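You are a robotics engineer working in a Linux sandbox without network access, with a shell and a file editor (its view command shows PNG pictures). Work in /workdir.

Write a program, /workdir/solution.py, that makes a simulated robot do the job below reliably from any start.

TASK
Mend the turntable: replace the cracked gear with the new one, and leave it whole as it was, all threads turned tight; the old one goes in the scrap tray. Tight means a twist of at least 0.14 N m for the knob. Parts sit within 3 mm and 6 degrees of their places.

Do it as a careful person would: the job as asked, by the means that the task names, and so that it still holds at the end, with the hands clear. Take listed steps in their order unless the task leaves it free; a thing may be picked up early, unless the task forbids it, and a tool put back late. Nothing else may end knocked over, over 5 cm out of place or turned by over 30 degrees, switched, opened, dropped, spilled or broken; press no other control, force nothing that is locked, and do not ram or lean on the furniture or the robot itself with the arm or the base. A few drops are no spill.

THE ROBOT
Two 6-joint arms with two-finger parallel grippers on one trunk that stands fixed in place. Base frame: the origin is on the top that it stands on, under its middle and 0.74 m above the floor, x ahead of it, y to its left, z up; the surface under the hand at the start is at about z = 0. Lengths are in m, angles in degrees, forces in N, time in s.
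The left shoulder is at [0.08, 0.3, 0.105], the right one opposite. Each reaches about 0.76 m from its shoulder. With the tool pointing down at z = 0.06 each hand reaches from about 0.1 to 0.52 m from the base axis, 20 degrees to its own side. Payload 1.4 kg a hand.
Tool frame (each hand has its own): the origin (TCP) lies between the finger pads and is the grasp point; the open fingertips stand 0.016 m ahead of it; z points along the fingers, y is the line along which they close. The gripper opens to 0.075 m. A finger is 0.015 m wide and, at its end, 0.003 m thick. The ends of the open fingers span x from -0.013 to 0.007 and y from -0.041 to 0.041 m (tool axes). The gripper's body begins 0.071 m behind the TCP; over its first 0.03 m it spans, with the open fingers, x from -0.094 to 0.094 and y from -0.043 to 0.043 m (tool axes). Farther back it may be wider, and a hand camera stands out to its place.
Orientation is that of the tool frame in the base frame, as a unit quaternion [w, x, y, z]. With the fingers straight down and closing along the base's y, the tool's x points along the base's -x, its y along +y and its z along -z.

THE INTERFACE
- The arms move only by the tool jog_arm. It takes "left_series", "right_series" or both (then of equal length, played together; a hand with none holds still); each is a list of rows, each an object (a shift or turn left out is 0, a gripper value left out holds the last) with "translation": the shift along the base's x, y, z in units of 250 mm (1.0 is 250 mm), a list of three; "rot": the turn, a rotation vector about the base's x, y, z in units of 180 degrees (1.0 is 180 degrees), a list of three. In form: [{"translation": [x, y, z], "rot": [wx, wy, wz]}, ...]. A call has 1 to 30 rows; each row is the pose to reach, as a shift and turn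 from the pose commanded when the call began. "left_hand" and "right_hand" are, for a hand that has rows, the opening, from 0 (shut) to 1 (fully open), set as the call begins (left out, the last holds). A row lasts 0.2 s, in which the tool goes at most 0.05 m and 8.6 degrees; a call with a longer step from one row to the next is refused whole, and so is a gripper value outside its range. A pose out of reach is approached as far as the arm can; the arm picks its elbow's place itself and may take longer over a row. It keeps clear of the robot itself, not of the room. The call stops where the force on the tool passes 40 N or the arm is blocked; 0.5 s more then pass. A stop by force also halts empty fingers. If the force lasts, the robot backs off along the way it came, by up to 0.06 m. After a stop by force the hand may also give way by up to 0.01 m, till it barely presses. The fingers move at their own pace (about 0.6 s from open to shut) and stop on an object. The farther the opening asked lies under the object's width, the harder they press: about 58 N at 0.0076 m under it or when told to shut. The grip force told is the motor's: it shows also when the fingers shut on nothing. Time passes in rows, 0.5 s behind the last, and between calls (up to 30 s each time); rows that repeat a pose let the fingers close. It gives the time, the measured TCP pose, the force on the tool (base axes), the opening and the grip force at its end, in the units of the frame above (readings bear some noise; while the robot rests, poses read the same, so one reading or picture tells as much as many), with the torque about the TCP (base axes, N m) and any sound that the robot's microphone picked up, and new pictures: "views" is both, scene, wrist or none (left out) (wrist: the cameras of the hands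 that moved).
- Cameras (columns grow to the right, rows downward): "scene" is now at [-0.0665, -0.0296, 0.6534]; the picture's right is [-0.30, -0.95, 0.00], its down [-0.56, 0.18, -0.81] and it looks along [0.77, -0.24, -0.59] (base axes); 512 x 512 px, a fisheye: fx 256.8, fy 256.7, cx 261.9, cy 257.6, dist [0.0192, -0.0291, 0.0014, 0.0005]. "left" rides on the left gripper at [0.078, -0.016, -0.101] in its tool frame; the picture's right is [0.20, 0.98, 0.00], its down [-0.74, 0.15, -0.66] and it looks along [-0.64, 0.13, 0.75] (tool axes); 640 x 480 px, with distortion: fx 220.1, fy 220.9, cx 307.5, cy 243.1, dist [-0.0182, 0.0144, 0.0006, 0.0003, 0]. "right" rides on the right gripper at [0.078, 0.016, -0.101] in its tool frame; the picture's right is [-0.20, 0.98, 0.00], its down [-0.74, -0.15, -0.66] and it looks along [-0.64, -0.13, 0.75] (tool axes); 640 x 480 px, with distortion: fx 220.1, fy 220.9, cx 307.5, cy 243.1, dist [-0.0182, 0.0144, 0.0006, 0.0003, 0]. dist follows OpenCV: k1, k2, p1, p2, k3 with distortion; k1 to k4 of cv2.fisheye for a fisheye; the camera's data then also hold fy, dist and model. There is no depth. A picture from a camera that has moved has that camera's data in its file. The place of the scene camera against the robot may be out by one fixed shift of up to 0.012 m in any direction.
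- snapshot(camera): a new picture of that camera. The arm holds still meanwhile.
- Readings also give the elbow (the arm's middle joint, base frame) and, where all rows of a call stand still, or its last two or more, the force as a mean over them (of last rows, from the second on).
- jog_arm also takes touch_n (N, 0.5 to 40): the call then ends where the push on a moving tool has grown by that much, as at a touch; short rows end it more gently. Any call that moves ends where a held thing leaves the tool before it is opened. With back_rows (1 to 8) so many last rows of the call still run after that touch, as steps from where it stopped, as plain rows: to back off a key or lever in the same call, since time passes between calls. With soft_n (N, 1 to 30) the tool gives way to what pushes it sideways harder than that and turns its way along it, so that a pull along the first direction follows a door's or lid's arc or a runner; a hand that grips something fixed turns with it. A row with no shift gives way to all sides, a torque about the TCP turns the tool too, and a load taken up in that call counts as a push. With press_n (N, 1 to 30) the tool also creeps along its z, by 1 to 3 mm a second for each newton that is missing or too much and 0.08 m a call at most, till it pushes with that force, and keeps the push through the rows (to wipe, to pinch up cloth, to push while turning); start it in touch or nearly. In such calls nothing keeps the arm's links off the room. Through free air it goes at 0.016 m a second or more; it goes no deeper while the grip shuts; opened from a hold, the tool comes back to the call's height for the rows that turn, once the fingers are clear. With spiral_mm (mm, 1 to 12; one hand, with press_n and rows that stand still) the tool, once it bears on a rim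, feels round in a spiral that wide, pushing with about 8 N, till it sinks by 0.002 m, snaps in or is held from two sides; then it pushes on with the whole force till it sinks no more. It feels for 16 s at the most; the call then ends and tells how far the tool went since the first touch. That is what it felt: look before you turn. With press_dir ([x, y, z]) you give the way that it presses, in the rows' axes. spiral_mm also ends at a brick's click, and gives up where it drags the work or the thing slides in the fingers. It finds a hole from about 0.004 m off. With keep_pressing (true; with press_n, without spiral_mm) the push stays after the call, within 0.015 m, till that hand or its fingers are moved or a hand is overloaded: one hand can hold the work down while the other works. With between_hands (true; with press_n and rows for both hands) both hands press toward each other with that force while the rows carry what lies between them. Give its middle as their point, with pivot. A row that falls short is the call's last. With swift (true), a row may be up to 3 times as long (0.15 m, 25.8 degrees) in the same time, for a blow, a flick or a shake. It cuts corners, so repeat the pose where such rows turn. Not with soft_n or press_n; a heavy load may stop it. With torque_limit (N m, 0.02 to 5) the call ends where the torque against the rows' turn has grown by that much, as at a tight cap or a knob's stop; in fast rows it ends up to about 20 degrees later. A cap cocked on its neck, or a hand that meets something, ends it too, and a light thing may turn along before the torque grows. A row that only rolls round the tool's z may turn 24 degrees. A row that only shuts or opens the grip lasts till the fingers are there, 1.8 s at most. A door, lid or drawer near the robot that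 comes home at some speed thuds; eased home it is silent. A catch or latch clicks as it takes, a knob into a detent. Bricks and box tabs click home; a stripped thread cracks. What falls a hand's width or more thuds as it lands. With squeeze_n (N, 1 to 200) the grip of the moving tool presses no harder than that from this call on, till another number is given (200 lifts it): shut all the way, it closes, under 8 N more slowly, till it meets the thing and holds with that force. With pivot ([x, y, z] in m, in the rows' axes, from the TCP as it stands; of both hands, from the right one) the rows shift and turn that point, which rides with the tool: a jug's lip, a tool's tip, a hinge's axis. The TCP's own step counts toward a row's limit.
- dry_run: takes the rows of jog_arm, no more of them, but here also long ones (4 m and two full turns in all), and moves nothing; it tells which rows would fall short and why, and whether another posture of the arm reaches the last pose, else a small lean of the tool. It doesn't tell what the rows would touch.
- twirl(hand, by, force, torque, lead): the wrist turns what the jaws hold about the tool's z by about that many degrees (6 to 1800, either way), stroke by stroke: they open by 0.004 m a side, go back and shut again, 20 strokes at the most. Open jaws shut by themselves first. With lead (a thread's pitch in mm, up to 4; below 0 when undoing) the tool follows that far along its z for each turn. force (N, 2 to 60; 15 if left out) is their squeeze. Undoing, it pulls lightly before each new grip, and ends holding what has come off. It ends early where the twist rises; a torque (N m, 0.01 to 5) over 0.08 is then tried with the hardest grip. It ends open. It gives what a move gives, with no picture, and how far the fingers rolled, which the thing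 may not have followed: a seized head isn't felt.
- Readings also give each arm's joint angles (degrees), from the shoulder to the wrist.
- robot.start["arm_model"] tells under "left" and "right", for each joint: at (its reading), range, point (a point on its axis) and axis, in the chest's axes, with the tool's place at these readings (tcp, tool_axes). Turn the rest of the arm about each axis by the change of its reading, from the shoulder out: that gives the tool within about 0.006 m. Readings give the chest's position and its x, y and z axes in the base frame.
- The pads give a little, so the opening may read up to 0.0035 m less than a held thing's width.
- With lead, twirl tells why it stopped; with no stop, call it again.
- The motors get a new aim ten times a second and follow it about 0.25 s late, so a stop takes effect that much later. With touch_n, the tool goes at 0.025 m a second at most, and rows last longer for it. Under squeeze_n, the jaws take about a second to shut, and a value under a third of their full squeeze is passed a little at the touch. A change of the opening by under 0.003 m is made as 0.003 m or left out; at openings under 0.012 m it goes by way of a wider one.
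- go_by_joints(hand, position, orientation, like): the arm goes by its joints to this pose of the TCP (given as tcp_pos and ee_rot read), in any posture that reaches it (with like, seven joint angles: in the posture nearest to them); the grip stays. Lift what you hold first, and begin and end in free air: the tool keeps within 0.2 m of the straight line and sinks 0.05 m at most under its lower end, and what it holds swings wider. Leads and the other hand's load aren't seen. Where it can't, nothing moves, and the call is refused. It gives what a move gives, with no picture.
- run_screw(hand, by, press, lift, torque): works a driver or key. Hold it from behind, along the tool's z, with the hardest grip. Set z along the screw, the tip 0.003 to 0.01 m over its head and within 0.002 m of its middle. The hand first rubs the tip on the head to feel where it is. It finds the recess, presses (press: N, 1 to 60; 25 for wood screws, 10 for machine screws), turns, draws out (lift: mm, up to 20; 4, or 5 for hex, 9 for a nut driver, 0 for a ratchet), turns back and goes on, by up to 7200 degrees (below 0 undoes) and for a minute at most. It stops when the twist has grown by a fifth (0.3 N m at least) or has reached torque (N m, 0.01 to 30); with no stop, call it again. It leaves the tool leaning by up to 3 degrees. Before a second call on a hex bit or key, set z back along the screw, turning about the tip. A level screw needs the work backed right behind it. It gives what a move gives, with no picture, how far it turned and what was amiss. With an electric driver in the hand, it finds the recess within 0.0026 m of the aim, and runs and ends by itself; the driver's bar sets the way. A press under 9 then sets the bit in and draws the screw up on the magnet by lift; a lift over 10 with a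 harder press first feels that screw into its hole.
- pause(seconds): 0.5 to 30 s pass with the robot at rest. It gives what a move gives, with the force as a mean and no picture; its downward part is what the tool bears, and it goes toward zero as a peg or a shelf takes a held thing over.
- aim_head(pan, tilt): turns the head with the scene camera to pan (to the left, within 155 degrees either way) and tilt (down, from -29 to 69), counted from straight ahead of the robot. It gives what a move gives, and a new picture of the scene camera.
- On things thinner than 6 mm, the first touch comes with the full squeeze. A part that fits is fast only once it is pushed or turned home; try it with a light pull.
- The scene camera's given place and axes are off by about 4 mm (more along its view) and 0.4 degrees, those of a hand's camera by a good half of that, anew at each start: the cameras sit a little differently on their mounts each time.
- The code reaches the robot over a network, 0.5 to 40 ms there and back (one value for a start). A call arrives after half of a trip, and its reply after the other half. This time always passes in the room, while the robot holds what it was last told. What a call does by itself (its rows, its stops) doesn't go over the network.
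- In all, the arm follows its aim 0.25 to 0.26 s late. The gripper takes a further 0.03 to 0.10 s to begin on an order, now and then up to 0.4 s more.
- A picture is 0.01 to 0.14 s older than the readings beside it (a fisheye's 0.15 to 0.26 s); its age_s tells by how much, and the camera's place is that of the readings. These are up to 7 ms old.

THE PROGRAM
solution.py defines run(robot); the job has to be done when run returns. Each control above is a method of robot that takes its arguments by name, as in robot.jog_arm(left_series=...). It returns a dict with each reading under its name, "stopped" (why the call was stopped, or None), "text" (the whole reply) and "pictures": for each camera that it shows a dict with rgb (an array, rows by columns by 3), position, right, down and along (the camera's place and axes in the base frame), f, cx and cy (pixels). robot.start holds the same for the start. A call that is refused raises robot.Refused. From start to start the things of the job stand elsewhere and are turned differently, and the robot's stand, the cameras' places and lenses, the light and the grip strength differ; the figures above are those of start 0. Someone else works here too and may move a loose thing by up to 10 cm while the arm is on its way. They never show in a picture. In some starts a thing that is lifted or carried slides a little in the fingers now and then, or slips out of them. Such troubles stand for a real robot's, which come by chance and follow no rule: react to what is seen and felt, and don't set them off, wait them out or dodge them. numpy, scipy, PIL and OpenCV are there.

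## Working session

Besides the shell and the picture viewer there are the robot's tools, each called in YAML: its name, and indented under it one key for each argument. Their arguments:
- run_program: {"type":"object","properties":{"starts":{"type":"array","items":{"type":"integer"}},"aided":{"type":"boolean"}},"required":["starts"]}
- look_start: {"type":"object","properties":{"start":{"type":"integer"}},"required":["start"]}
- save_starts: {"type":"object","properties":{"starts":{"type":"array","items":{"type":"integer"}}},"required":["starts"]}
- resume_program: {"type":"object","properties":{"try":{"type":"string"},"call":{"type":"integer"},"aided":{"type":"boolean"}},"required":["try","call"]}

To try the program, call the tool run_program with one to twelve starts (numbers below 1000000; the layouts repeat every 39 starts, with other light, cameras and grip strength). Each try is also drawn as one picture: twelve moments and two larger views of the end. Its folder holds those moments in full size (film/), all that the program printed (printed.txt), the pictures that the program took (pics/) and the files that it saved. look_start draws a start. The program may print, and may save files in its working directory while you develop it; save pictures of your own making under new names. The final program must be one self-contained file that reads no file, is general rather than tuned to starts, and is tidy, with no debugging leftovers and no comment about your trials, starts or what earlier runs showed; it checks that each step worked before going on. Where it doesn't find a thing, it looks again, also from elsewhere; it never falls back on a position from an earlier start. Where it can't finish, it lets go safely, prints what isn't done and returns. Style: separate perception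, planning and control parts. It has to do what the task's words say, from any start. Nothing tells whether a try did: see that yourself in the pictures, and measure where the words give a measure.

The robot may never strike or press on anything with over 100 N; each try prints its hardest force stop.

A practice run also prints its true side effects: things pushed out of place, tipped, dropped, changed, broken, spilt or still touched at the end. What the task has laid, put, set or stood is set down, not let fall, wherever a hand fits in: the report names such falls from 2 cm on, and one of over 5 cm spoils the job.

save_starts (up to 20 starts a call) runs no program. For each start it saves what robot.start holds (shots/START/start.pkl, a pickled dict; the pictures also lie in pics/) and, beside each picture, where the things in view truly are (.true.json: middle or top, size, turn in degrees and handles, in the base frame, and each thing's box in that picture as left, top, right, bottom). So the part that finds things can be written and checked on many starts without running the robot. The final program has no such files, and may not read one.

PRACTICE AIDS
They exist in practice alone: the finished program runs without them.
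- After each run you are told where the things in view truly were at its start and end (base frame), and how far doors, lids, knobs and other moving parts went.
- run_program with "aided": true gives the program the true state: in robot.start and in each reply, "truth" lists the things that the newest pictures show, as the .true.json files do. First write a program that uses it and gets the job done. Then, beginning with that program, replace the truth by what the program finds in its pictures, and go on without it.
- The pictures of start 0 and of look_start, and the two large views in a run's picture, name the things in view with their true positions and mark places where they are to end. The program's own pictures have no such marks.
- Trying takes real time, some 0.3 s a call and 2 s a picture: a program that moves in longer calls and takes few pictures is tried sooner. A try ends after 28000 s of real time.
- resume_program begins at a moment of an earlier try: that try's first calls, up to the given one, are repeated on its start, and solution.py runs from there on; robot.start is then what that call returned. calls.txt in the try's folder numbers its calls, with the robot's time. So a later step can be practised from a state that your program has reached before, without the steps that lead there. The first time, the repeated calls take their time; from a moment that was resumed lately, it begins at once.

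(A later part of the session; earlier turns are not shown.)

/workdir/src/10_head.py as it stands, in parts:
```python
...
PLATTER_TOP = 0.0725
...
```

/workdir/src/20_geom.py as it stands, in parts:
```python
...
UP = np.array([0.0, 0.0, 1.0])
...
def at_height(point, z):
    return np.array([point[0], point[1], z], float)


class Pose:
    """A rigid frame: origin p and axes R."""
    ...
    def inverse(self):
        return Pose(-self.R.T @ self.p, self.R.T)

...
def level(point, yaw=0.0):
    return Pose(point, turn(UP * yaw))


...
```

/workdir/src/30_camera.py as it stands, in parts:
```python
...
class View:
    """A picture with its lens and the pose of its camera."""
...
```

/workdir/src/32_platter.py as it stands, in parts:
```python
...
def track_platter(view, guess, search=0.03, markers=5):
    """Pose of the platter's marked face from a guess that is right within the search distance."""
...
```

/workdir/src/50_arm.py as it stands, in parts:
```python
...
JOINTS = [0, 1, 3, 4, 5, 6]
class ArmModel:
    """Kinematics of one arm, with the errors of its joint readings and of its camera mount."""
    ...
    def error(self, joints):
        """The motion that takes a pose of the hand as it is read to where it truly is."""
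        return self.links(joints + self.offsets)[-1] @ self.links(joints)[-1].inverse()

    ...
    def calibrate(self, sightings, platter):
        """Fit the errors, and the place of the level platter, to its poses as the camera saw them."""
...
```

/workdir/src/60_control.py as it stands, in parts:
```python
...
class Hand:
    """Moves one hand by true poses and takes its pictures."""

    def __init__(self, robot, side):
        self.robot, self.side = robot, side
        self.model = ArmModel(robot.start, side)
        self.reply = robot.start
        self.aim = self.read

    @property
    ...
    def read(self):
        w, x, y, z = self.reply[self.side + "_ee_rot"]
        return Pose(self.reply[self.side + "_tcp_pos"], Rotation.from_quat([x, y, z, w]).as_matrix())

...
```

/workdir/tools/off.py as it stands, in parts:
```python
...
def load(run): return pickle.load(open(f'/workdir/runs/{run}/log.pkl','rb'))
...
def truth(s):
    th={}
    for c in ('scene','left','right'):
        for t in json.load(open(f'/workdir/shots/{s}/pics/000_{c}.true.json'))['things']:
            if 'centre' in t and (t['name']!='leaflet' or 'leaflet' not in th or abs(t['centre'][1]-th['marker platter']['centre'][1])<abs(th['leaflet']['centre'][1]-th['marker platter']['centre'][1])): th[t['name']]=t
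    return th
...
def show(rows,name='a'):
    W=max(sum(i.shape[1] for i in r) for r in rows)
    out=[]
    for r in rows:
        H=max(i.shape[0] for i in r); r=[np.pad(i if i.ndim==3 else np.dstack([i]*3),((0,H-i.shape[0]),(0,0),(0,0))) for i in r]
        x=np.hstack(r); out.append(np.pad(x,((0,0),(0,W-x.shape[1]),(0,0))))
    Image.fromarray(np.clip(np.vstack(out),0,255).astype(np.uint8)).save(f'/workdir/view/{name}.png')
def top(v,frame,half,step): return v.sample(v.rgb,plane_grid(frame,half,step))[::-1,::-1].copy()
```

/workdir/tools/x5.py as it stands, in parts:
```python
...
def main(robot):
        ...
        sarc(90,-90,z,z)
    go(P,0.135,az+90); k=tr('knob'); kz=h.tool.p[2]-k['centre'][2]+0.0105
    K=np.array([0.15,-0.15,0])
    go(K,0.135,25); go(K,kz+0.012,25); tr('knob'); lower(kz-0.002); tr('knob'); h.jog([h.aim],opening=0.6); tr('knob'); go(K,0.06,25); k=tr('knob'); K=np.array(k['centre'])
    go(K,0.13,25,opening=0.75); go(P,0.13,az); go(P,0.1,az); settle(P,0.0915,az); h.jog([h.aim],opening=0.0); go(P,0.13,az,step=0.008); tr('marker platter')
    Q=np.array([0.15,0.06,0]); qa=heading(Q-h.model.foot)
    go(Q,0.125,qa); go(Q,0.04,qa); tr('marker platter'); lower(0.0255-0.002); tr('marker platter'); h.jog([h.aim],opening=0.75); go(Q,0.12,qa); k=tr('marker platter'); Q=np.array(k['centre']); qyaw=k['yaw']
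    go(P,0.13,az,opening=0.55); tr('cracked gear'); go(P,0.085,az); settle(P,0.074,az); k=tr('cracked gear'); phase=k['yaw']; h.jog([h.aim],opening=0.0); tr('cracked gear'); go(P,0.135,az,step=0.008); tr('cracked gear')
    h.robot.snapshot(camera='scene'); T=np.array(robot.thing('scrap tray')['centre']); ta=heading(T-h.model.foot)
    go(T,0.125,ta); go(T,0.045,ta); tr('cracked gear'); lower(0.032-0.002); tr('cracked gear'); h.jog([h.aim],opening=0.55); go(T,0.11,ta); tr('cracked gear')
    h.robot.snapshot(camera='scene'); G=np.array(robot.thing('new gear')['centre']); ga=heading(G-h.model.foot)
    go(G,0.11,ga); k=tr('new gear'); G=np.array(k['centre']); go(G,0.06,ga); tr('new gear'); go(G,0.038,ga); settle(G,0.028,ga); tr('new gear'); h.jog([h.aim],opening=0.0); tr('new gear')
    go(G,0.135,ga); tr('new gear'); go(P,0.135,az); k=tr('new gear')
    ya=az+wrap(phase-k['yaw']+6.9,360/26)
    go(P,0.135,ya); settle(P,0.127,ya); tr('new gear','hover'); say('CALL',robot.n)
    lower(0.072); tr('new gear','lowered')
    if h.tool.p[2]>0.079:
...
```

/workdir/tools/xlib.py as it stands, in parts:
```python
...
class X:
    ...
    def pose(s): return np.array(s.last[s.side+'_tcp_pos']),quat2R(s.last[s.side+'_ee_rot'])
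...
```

```bash
cd /workdir; grep -n -v "^  #" runs/011_start0/dev.txt | cut -c1-150 | awk -F: '{$1="";print}' | grep -v settle; grep settle runs/011_start0/dev.txt | head -40; cat runs/011_start0/printed.txt
```

```text
 cal [ 0.   -0.3   0.14 -0.48  2.37  5.02] [ 3.7094 -0.9051 -0.6457] [281.7 -100.9 72.5 | -1.1 0.0 0.0]
 > 10 dz 0.9
 > 11 dz 0.8
 > 12 dz 4.6
 >  knob ([0.28, -0.096, 0.121], 32.0, 0) [285.1 -98.4 135.4 | 132.0 0.6 0.4]
 >  knob ([0.146, -0.153, 0.026], -75.0, 1) [147.7 -152.4 39.6 | 24.9 0.1 0.2]
 >  knob ([0.146, -0.153, 0.011], -75.0, 1) [148.1 -151.8 24.2 | 24.7 0.3 0.2]
 >  knob ([0.146, -0.153, 0.011], -75.0, 0) [148.5 -151.2 23.4 | 24.7 0.2 0.4]
 >  knob ([0.146, -0.153, 0.011], -75.0, 0) [152.6 -147.2 58.5 | 24.5 -0.3 0.5]
 >  marker platter ([0.28, -0.098, 0.113], -85.0, 0) [284.8 -99.8 128.1 | 42.4 -0.4 -0.1]
 >  marker platter ([0.142, 0.055, 0.025], -51.0, 1) [149.5 57.3 43.3 | 75.6 0.2 0.0]
 >  marker platter ([0.142, 0.053, 0.011], -51.0, 0) [148.4 56.2 28.4 | 75.7 0.4 0.3]
 >  marker platter ([0.142, 0.053, 0.011], -51.0, 0) [148.8 58.0 118.7 | 76.0 -0.0 0.3]
 >  cracked gear ([0.277, -0.1, 0.056], -90.0, 0) [281.0 -101.1 130.2 | 42.4 0.3 -0.0]
 >  cracked gear ([0.277, -0.1, 0.056], -91.0, 0) [281.9 -100.8 73.5 | 42.7 0.0 0.4]
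 >  cracked gear ([0.277, -0.1, 0.056], -90.0, 0) [283.1 -101.0 73.4 | 42.8 -0.2 0.3]
 >  cracked gear ([0.282, -0.096, 0.114], -90.0, 1) [286.1 -96.9 132.3 | 43.0 -1.1 0.2]
 >  cracked gear ([0.404, -0.294, 0.031], -132.0, 1) [404.9 -297.0 47.0 | 0.8 -0.2 -0.3]
 >  cracked gear ([0.404, -0.294, 0.014], -132.0, 1) [405.0 -296.0 30.8 | 0.8 -0.3 -0.3]
 >  cracked gear ([0.404, -0.299, 0.014], -132.0, 0) [407.8 -294.9 106.0 | 0.8 -0.1 -0.1]
 >  new gear ([0.26, -0.348, 0.01], -39.0, 0) [259.2 -344.7 110.9 | -14.2 0.3 -0.2]
 >  new gear ([0.266, -0.288, 0.01], -39.0, 0) [257.8 -347.2 61.8 | -13.5 0.1 0.1]
 >  new gear ([0.27, -0.25, 0.01], -40.0, 0) [260.3 -348.0 27.7 | -13.5 -0.1 -0.0]
 >  new gear ([0.27, -0.25, 0.01], -40.0, 0) [260.2 -348.3 27.8 | -13.6 -0.1 0.1]
 >  new gear ([0.27, -0.25, 0.01], -40.0, 0) [260.9 -348.5 133.8 | -13.8 -0.3 0.1]
 >  new gear ([0.27, -0.25, 0.01], -40.0, 0) [279.9 -98.3 135.9 | 42.3 -0.5 0.8]
 > hover new gear ([0.27, -0.25, 0.01], -40.0, 0) [282.1 -100.6 127.0 | 39.9 -0.1 -0.1]
 CALL 144
 > lowered new gear ([0.27, -0.25, 0.01], -40.0, 0) [280.9 -101.9 113.3 | 39.9 0.1 -0.0]
 > twist new gear ([0.27, -0.25, 0.01], -40.0, 0) [280.4 -101.2 112.4 | 44.4 -0.1 -0.0]
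 > twist new gear ([0.27, -0.25, 0.01], -40.0, 0) [280.4 -101.1 112.7 | 49.4 0.0 -0.1]
 > twist new gear ([0.27, -0.25, 0.01], -40.0, 0) [280.6 -101.5 112.7 | 54.1 0.1 0.0]
 > released new gear ([0.27, -0.25, 0.01], -40.0, 0) [282.3 -99.3 134.1 | 43.9 -0.4 -0.0]
 CALL 155
 >  marker platter ([0.142, 0.053, 0.011], -51.0, 0) [141.5 53.4 119.9 | 80.8 -0.3 0.1]
 >  marker platter ([0.285, -0.096, 0.119], -90.0, 1) [285.9 -100.7 132.0 | 43.3 -0.2 -0.7]
 > hover marker platter ([0.284, -0.096, 0.112], -91.0, 1) [285.1 -100.8 124.3 | 42.4 -0.2 0.0]
 CALL 170
 > lowered marker platter ([0.282, -0.097, 0.106], -91.0, 2) [283.5 -101.9 118.1 | 42.5 -0.4 -0.0]
 > spiral marker platter ([0.282, -0.099, 0.106], -90.0, 1) [282.2 -102.5 118.2 | 43.1 -0.7 -0.8]
 > lowered marker platter ([0.282, -0.099, 0.106], -90.0, 2) [282.5 -103.0 118.4 | 43.0 -0.8 -1.0]
 > released marker platter ([0.287, -0.093, 0.099], -79.0, 51) [283.7 -100.0 134.4 | 42.9 -0.2 -0.6]
 CALL 179
 >  knob ([0.146, -0.153, 0.011], -75.0, 0) [148.0 -151.5 130.7 | 25.5 0.0 -0.0]
 >  knob ([0.146, -0.153, 0.011], -75.0, 0) [142.4 -156.4 59.6 | 25.0 0.5 -0.1]
 >  knob ([0.146, -0.153, 0.011], -75.0, 0) [146.9 -152.5 22.9 | 24.9 -0.0 0.1]
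 >  knob ([0.273, -0.097, 0.125], 32.0, 1) [280.9 -101.5 137.1 | 132.2 0.2 -0.0]
 > hover knob ([0.275, -0.097, 0.109], 32.0, 1) [282.2 -100.4 121.9 | 132.6 -0.3 -0.2]
 CALL 201
 > lowered knob ([0.274, -0.098, 0.106], 32.0, 1) [281.9 -101.5 118.3 | 132.6 -0.1 -0.1]
 > turned knob ([0.273, -0.104, 0.106], -146.0, 1) [276.8 -103.9 117.2 | -45.8 0.4 -0.5]
 > open knob ([0.269, -0.107, 0.103], -146.0, 27) [277.4 -103.0 117.0 | -46.8 0.5 -0.3]
 > turned knob ([0.277, -0.1, 0.102], 74.0, 0) [281.1 -101.0 117.1 | -45.8 0.5 0.8]
 > open knob ([0.277, -0.1, 0.102], 74.0, 0) [280.8 -101.4 115.7 | -47.0 0.6 0.5]
 > turned knob ([0.277, -0.1, 0.101], -103.0, 0) [282.1 -101.8 114.1 | -45.9 -0.0 0.4]
 > open knob ([0.277, -0.1, 0.101], -104.0, 0) [282.3 -100.8 115.0 | -47.2 -0.1 0.5]
 > turned knob ([0.277, -0.1, 0.101], 79.0, 0) [282.3 -102.4 114.2 | -45.8 -0.1 0.3]
 > open knob ([0.277, -0.1, 0.101], 79.0, 0) [283.0 -102.7 114.0 | -47.0 -0.1 0.3]
 CALL 227
   settle [1.2 1.5 0.9] [ 0.4 -0.3 -0. ]
   settle [0.3 0.3 0.2] [ 0.  -0.1 -0. ]
   settle [  2.    1.6 -12. ] [ 0.4 -0.6  0.1]
   settle [-0.1  0.6 -0.5] [ 0.1 -0.1 -0.1]
   settle [ 0.  -0.4  1.2] [ 0.  -0.  -0.2]
   settle [ 0.2 -0.9  0.9] [-0.   0.1 -0.3]
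   settle [-0.3 -0.4  0.8] [-0.   0.1 -0.1]
   settle [  2.2   2.1 -14.8] [ 0.6 -0.4  0.2]
   settle [1.4 1.2 0.8] [0.1 0.  0.1]
   settle [1.7 0.6 0.9] [ 0.2 -0.2 -0. ]
   settle [-0.3 -0.2  0.7] [ 0.2 -0.1  0.1]
   settle [-0.3 -0.1  0.5] [ 0.3 -0.1 -0. ]
   settle [  0.3   0.2 -11.4] [ 0.  -0.1  0. ]
   settle [-0.6 -0.8 -0.4] [ 0.   0.  -0.2]
   settle [-0.9  0.1  0.5] [0.  0.1 0. ]
   settle [-0.2  0.4  0.6] [0.  0.  0.1]
   settle [-0.2  0.2  0.6] [0. 0. 0.]
   settle [ 0.5 -0.8 -9. ] [-0.4 -0.2 -1.1]
   settle [ 2.1  1.8 -1.6] [ 0.4 -0.8  0. ]
   settle [-0.4 -0.5  1.3] [0.2 0.1 0.1]
   settle [-0.7 -0.1  1.1] [0.2 0.1 0.3]
   settle [-0.6 -0.1 -0.2] [-0.   0.2  0.3]
   settle [  0.9   2.6 -17.2] [ 0.6 -0.3  0.1]
   settle [ 1.  -0.2 -0.6] [ 0.1 -0.1  0.1]
   settle [ 0.3  0.1 -0.4] [ 0.1 -0.1  0.1]
   settle [ 0.1  0.2 -0.2] [ 0.1 -0.1  0.1]
   settle [-1.2 -0.2 -8. ] [ 0.4  0.6 -0.6]
   settle [2.3 1.6 0.7] [ 0.4 -0.4 -0.3]
   settle [-0.3  0.4 -0.5] [-0.1  0.   0.1]
   settle [-0.4 -0.  -0.3] [-0.2  0.1  0.2]
   settle [  2.1   2.1 -12.7] [ 0.3 -0.4  0.2]
   settle [-0.6 -0.6 -0.4] [-0.4  0.1  0.3]
   settle [-0.  -1.1  0.2] [-0.3  0.1  0.1]
   settle [ 0.7 -0.5  1.3] [ 0.3 -0.2 -0. ]
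   settle [-0.3 -0.7  0.3] [-0.1 -0.   0.2]
   settle [  0.8   0.7 -15.1] [0.1 0.1 0.5]
   settle [ 0.8  1.4 -0.8] [ 0.3 -0.1 -0.4]
   settle [-0.   0.6 -0.2] [ 0.2  0.1 -0.4]
   settle [-0.  -0.4  0.4] [ 0.   0.  -0.3]
   settle [-0.7 -0.4  0.1] [-0.2 -0.   0. ]
```

```bash
cd /workdir; cat > /tmp/d.py <<'E'
exec(open('/workdir/tools/off.py').read())
L=load('011_start0')
snaps=[i for i,l in enumerate(L) if l[0]=='snapshot' and l[1]['camera']=='right']
print(list(enumerate(snaps)))
def im(k): 
    x=L[snaps[k]][2]['pictures']['right']['rgb'][::-1,::-1].copy(); cv2.putText(x,str(snaps[k]),(5,25),0,0.8,(255,255,0),2); return x
show([[im(k) for k in r] for r in ((5,9,10),(14,15,17),(18,20,22))])
E
python3 /tmp/d.py
```

```text
[(0, 3), (1, 5), (2, 7), (3, 9), (4, 11), (5, 69), (6, 72), (7, 74), (8, 76), (9, 78), (10, 89), (11, 92), (12, 94), (13, 97), (14, 99), (15, 106), (16, 108), (17, 110), (18, 114), (19, 116), (20, 119), (21, 122), (22, 124), (23, 131), (24, 133), (25, 135), (26, 137), (27, 144), (28, 146), (29, 148), (30, 150), (31, 152), (32, 155), (33, 158), (34, 166), (35, 170), (36, 172), (37, 174), (38, 176), (39, 179), (40, 182), (41, 184), (42, 191), (43, 195), (44, 201), (45, 203), (46, 205), (47, 207), (48, 211), (49, 213), (50, 217), (51, 219), (52, 223), (53, 225)]
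```

View /workdir/view/a.png

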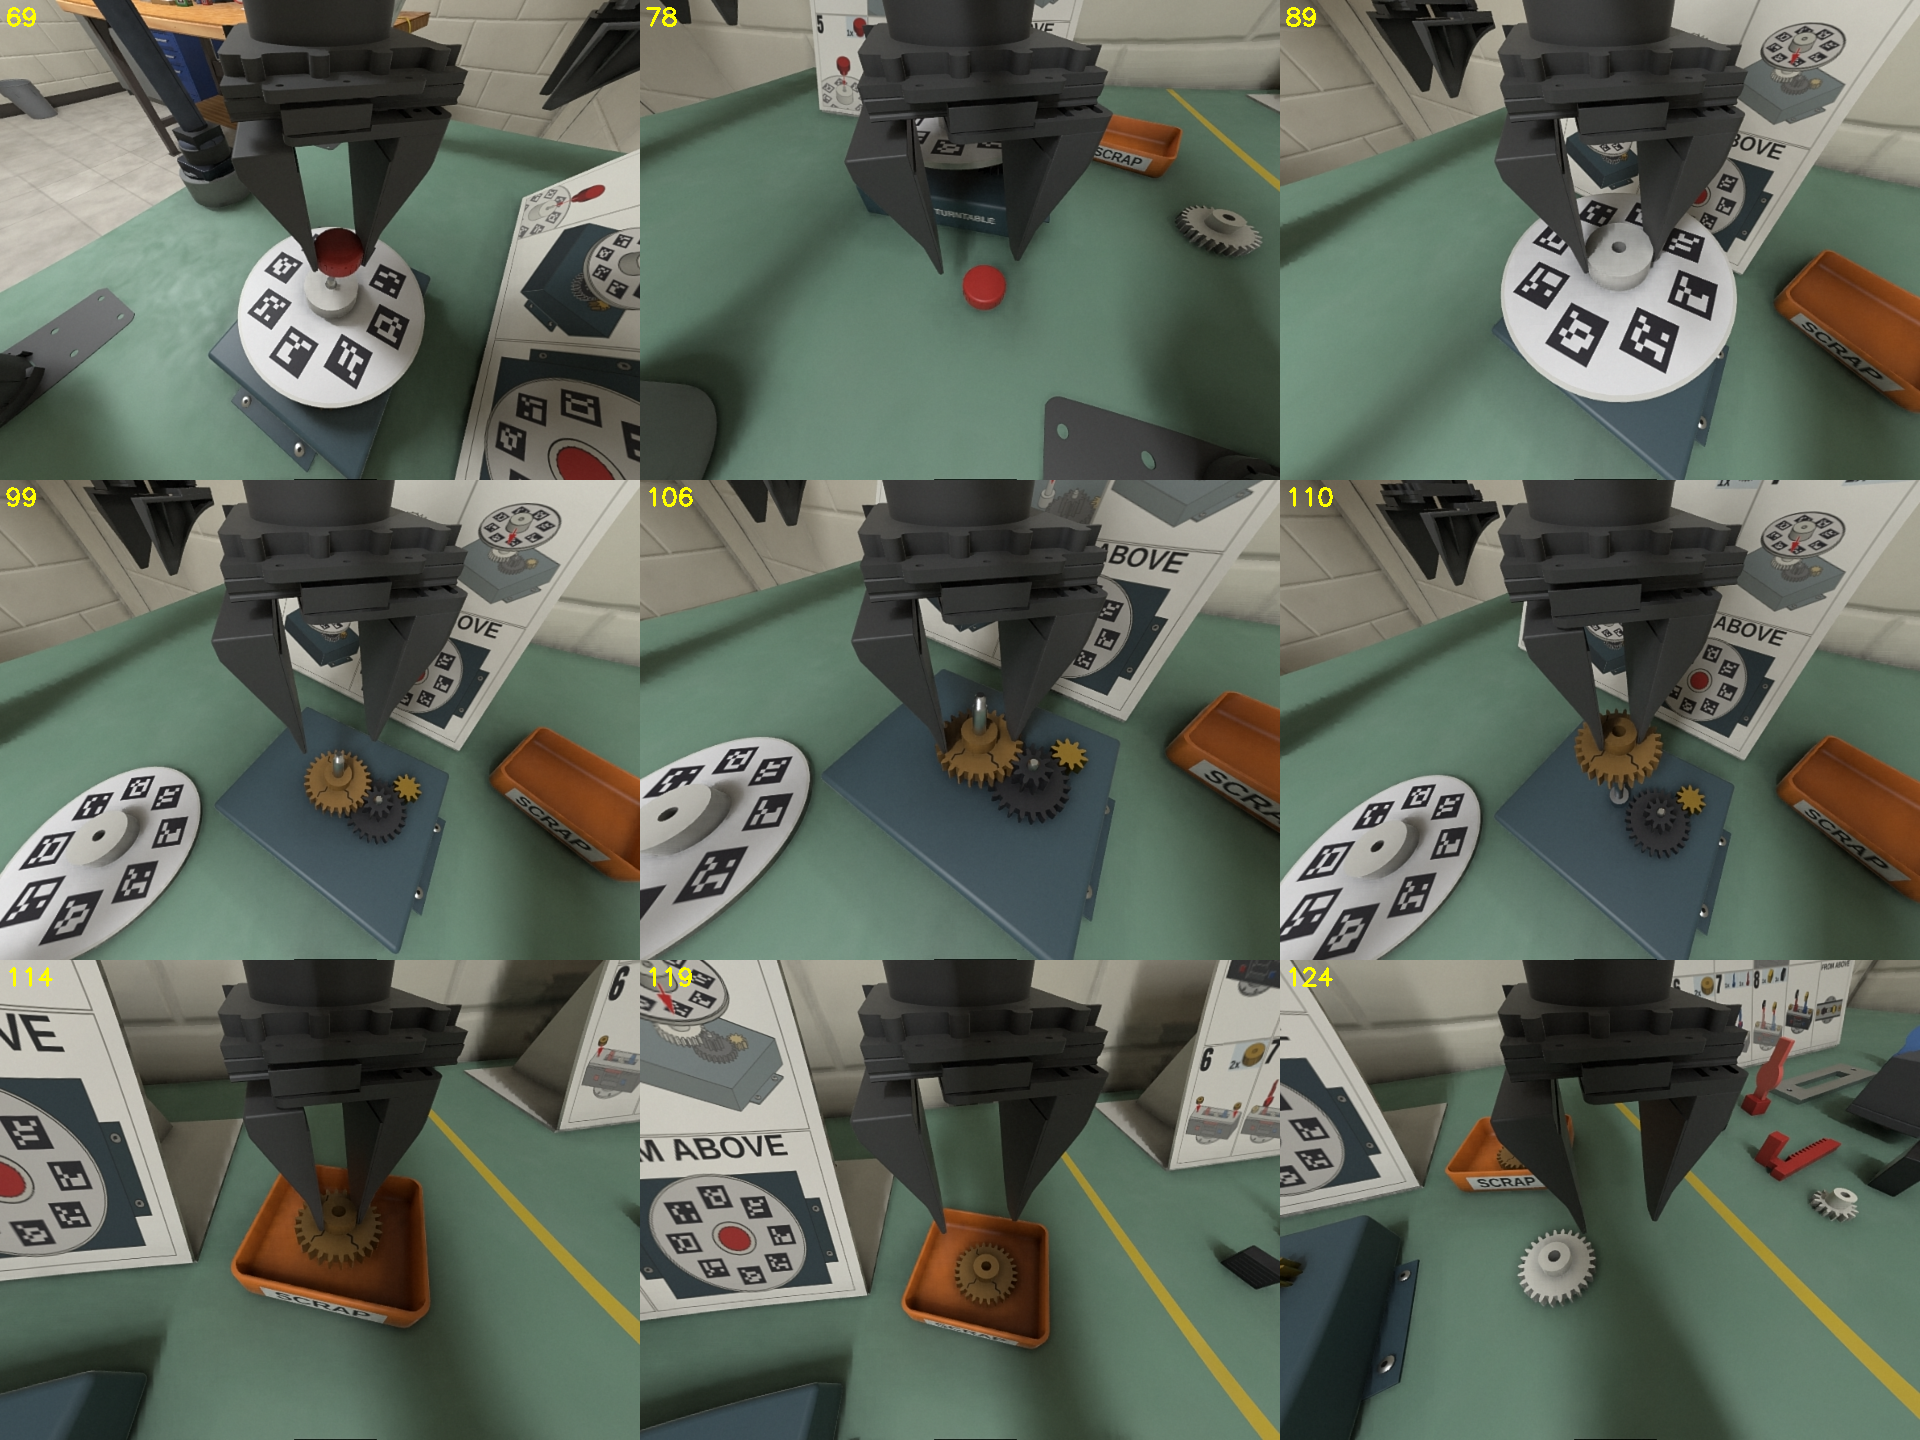

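```bash
cd /workdir; cat >> tools/off.py <<'E'
class Run:
    def __init__(s,name,side=None,cal=5):
        s.L=L=load(name)
        s.side=side or [l[1]['camera'] for l in L if l[0]=='snapshot' and l[1]['camera']!='scene'][0]
        s.snaps=[i for i,l in enumerate(L) if l[0]=='snapshot' and l[1]['camera']==s.side]
        s.m=ArmModel(L[0][2],s.side); t=truth(int(name.split('start')[1])%39)['marker platter']
        s.platter=level(at_height(t['centre'],PLATTER_TOP),t['yaw']+90); S=[]
        for i in s.snaps[:cal]:
            v=s.view(i); p=track_platter(v,s.platter)
            if p is None: continue
            S.append((s.q(i),v.told,v.pose.inverse()@p)); s.platter=s.m.calibrate(S,s.platter)
    def rep(s,i):
        while s.side+'_joint angles' not in s.L[i][2]: i-=1
        return s.L[i][2]
    def q(s,i): return np.array(s.rep(i)[s.side+'_joint angles'])[JOINTS]
    def tool(s,i):
        r=s.rep(i); w,x,y,z=r[s.side+'_ee_rot']; return s.m.error(s.q(i))@Pose(r[s.side+'_tcp_pos'],Rotation.from_quat([x,y,z,w]).as_matrix())
    def view(s,i):
        P=s.L[i][2]['pictures']
        if s.side not in P: return View(P['scene'])
        v=View(P[s.side]); v.pose=s.m.error(s.q(i))@v.told@s.m.mount_error; return v
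    def true(s,i,name):
        for t in s.L[i][2].get('truth',[]):
            if t['name']==name and 'centre' in t: return t
E
cat > /tmp/e.py <<'E'
exec(open('/workdir/tools/off.py').read())
R=Run('011_start0')
ims=[];
for i,name,dz in ((122,'new gear',0),(124,'new gear',0),(131,'new gear',0),(99,'cracked gear',0),(106,'cracked gear',0),(110,'cracked gear',0)):
    c=np.array(R.true(i,name)['centre']); ims.append(top(R.view(i),Pose(c),0.045,0.0003))
im2=[]
for i in (69,72,78,182,184,191):
    c=np.array(R.true(i,'knob')['centre'])+UP*0.005; im2.append(top(R.view(i),Pose(c),0.045,0.0003))
im3=[]
for i in (146,155,110,201,207,225):
    im3.append(cv2.resize(R.view(i).rgb[::-1,::-1][215:365,265:415],None,fx=2,fy=2,interpolation=cv2.INTER_CUBIC))
show([ims,im2,im3])
E
python3 /tmp/e.py
```

```text
(no output)
```

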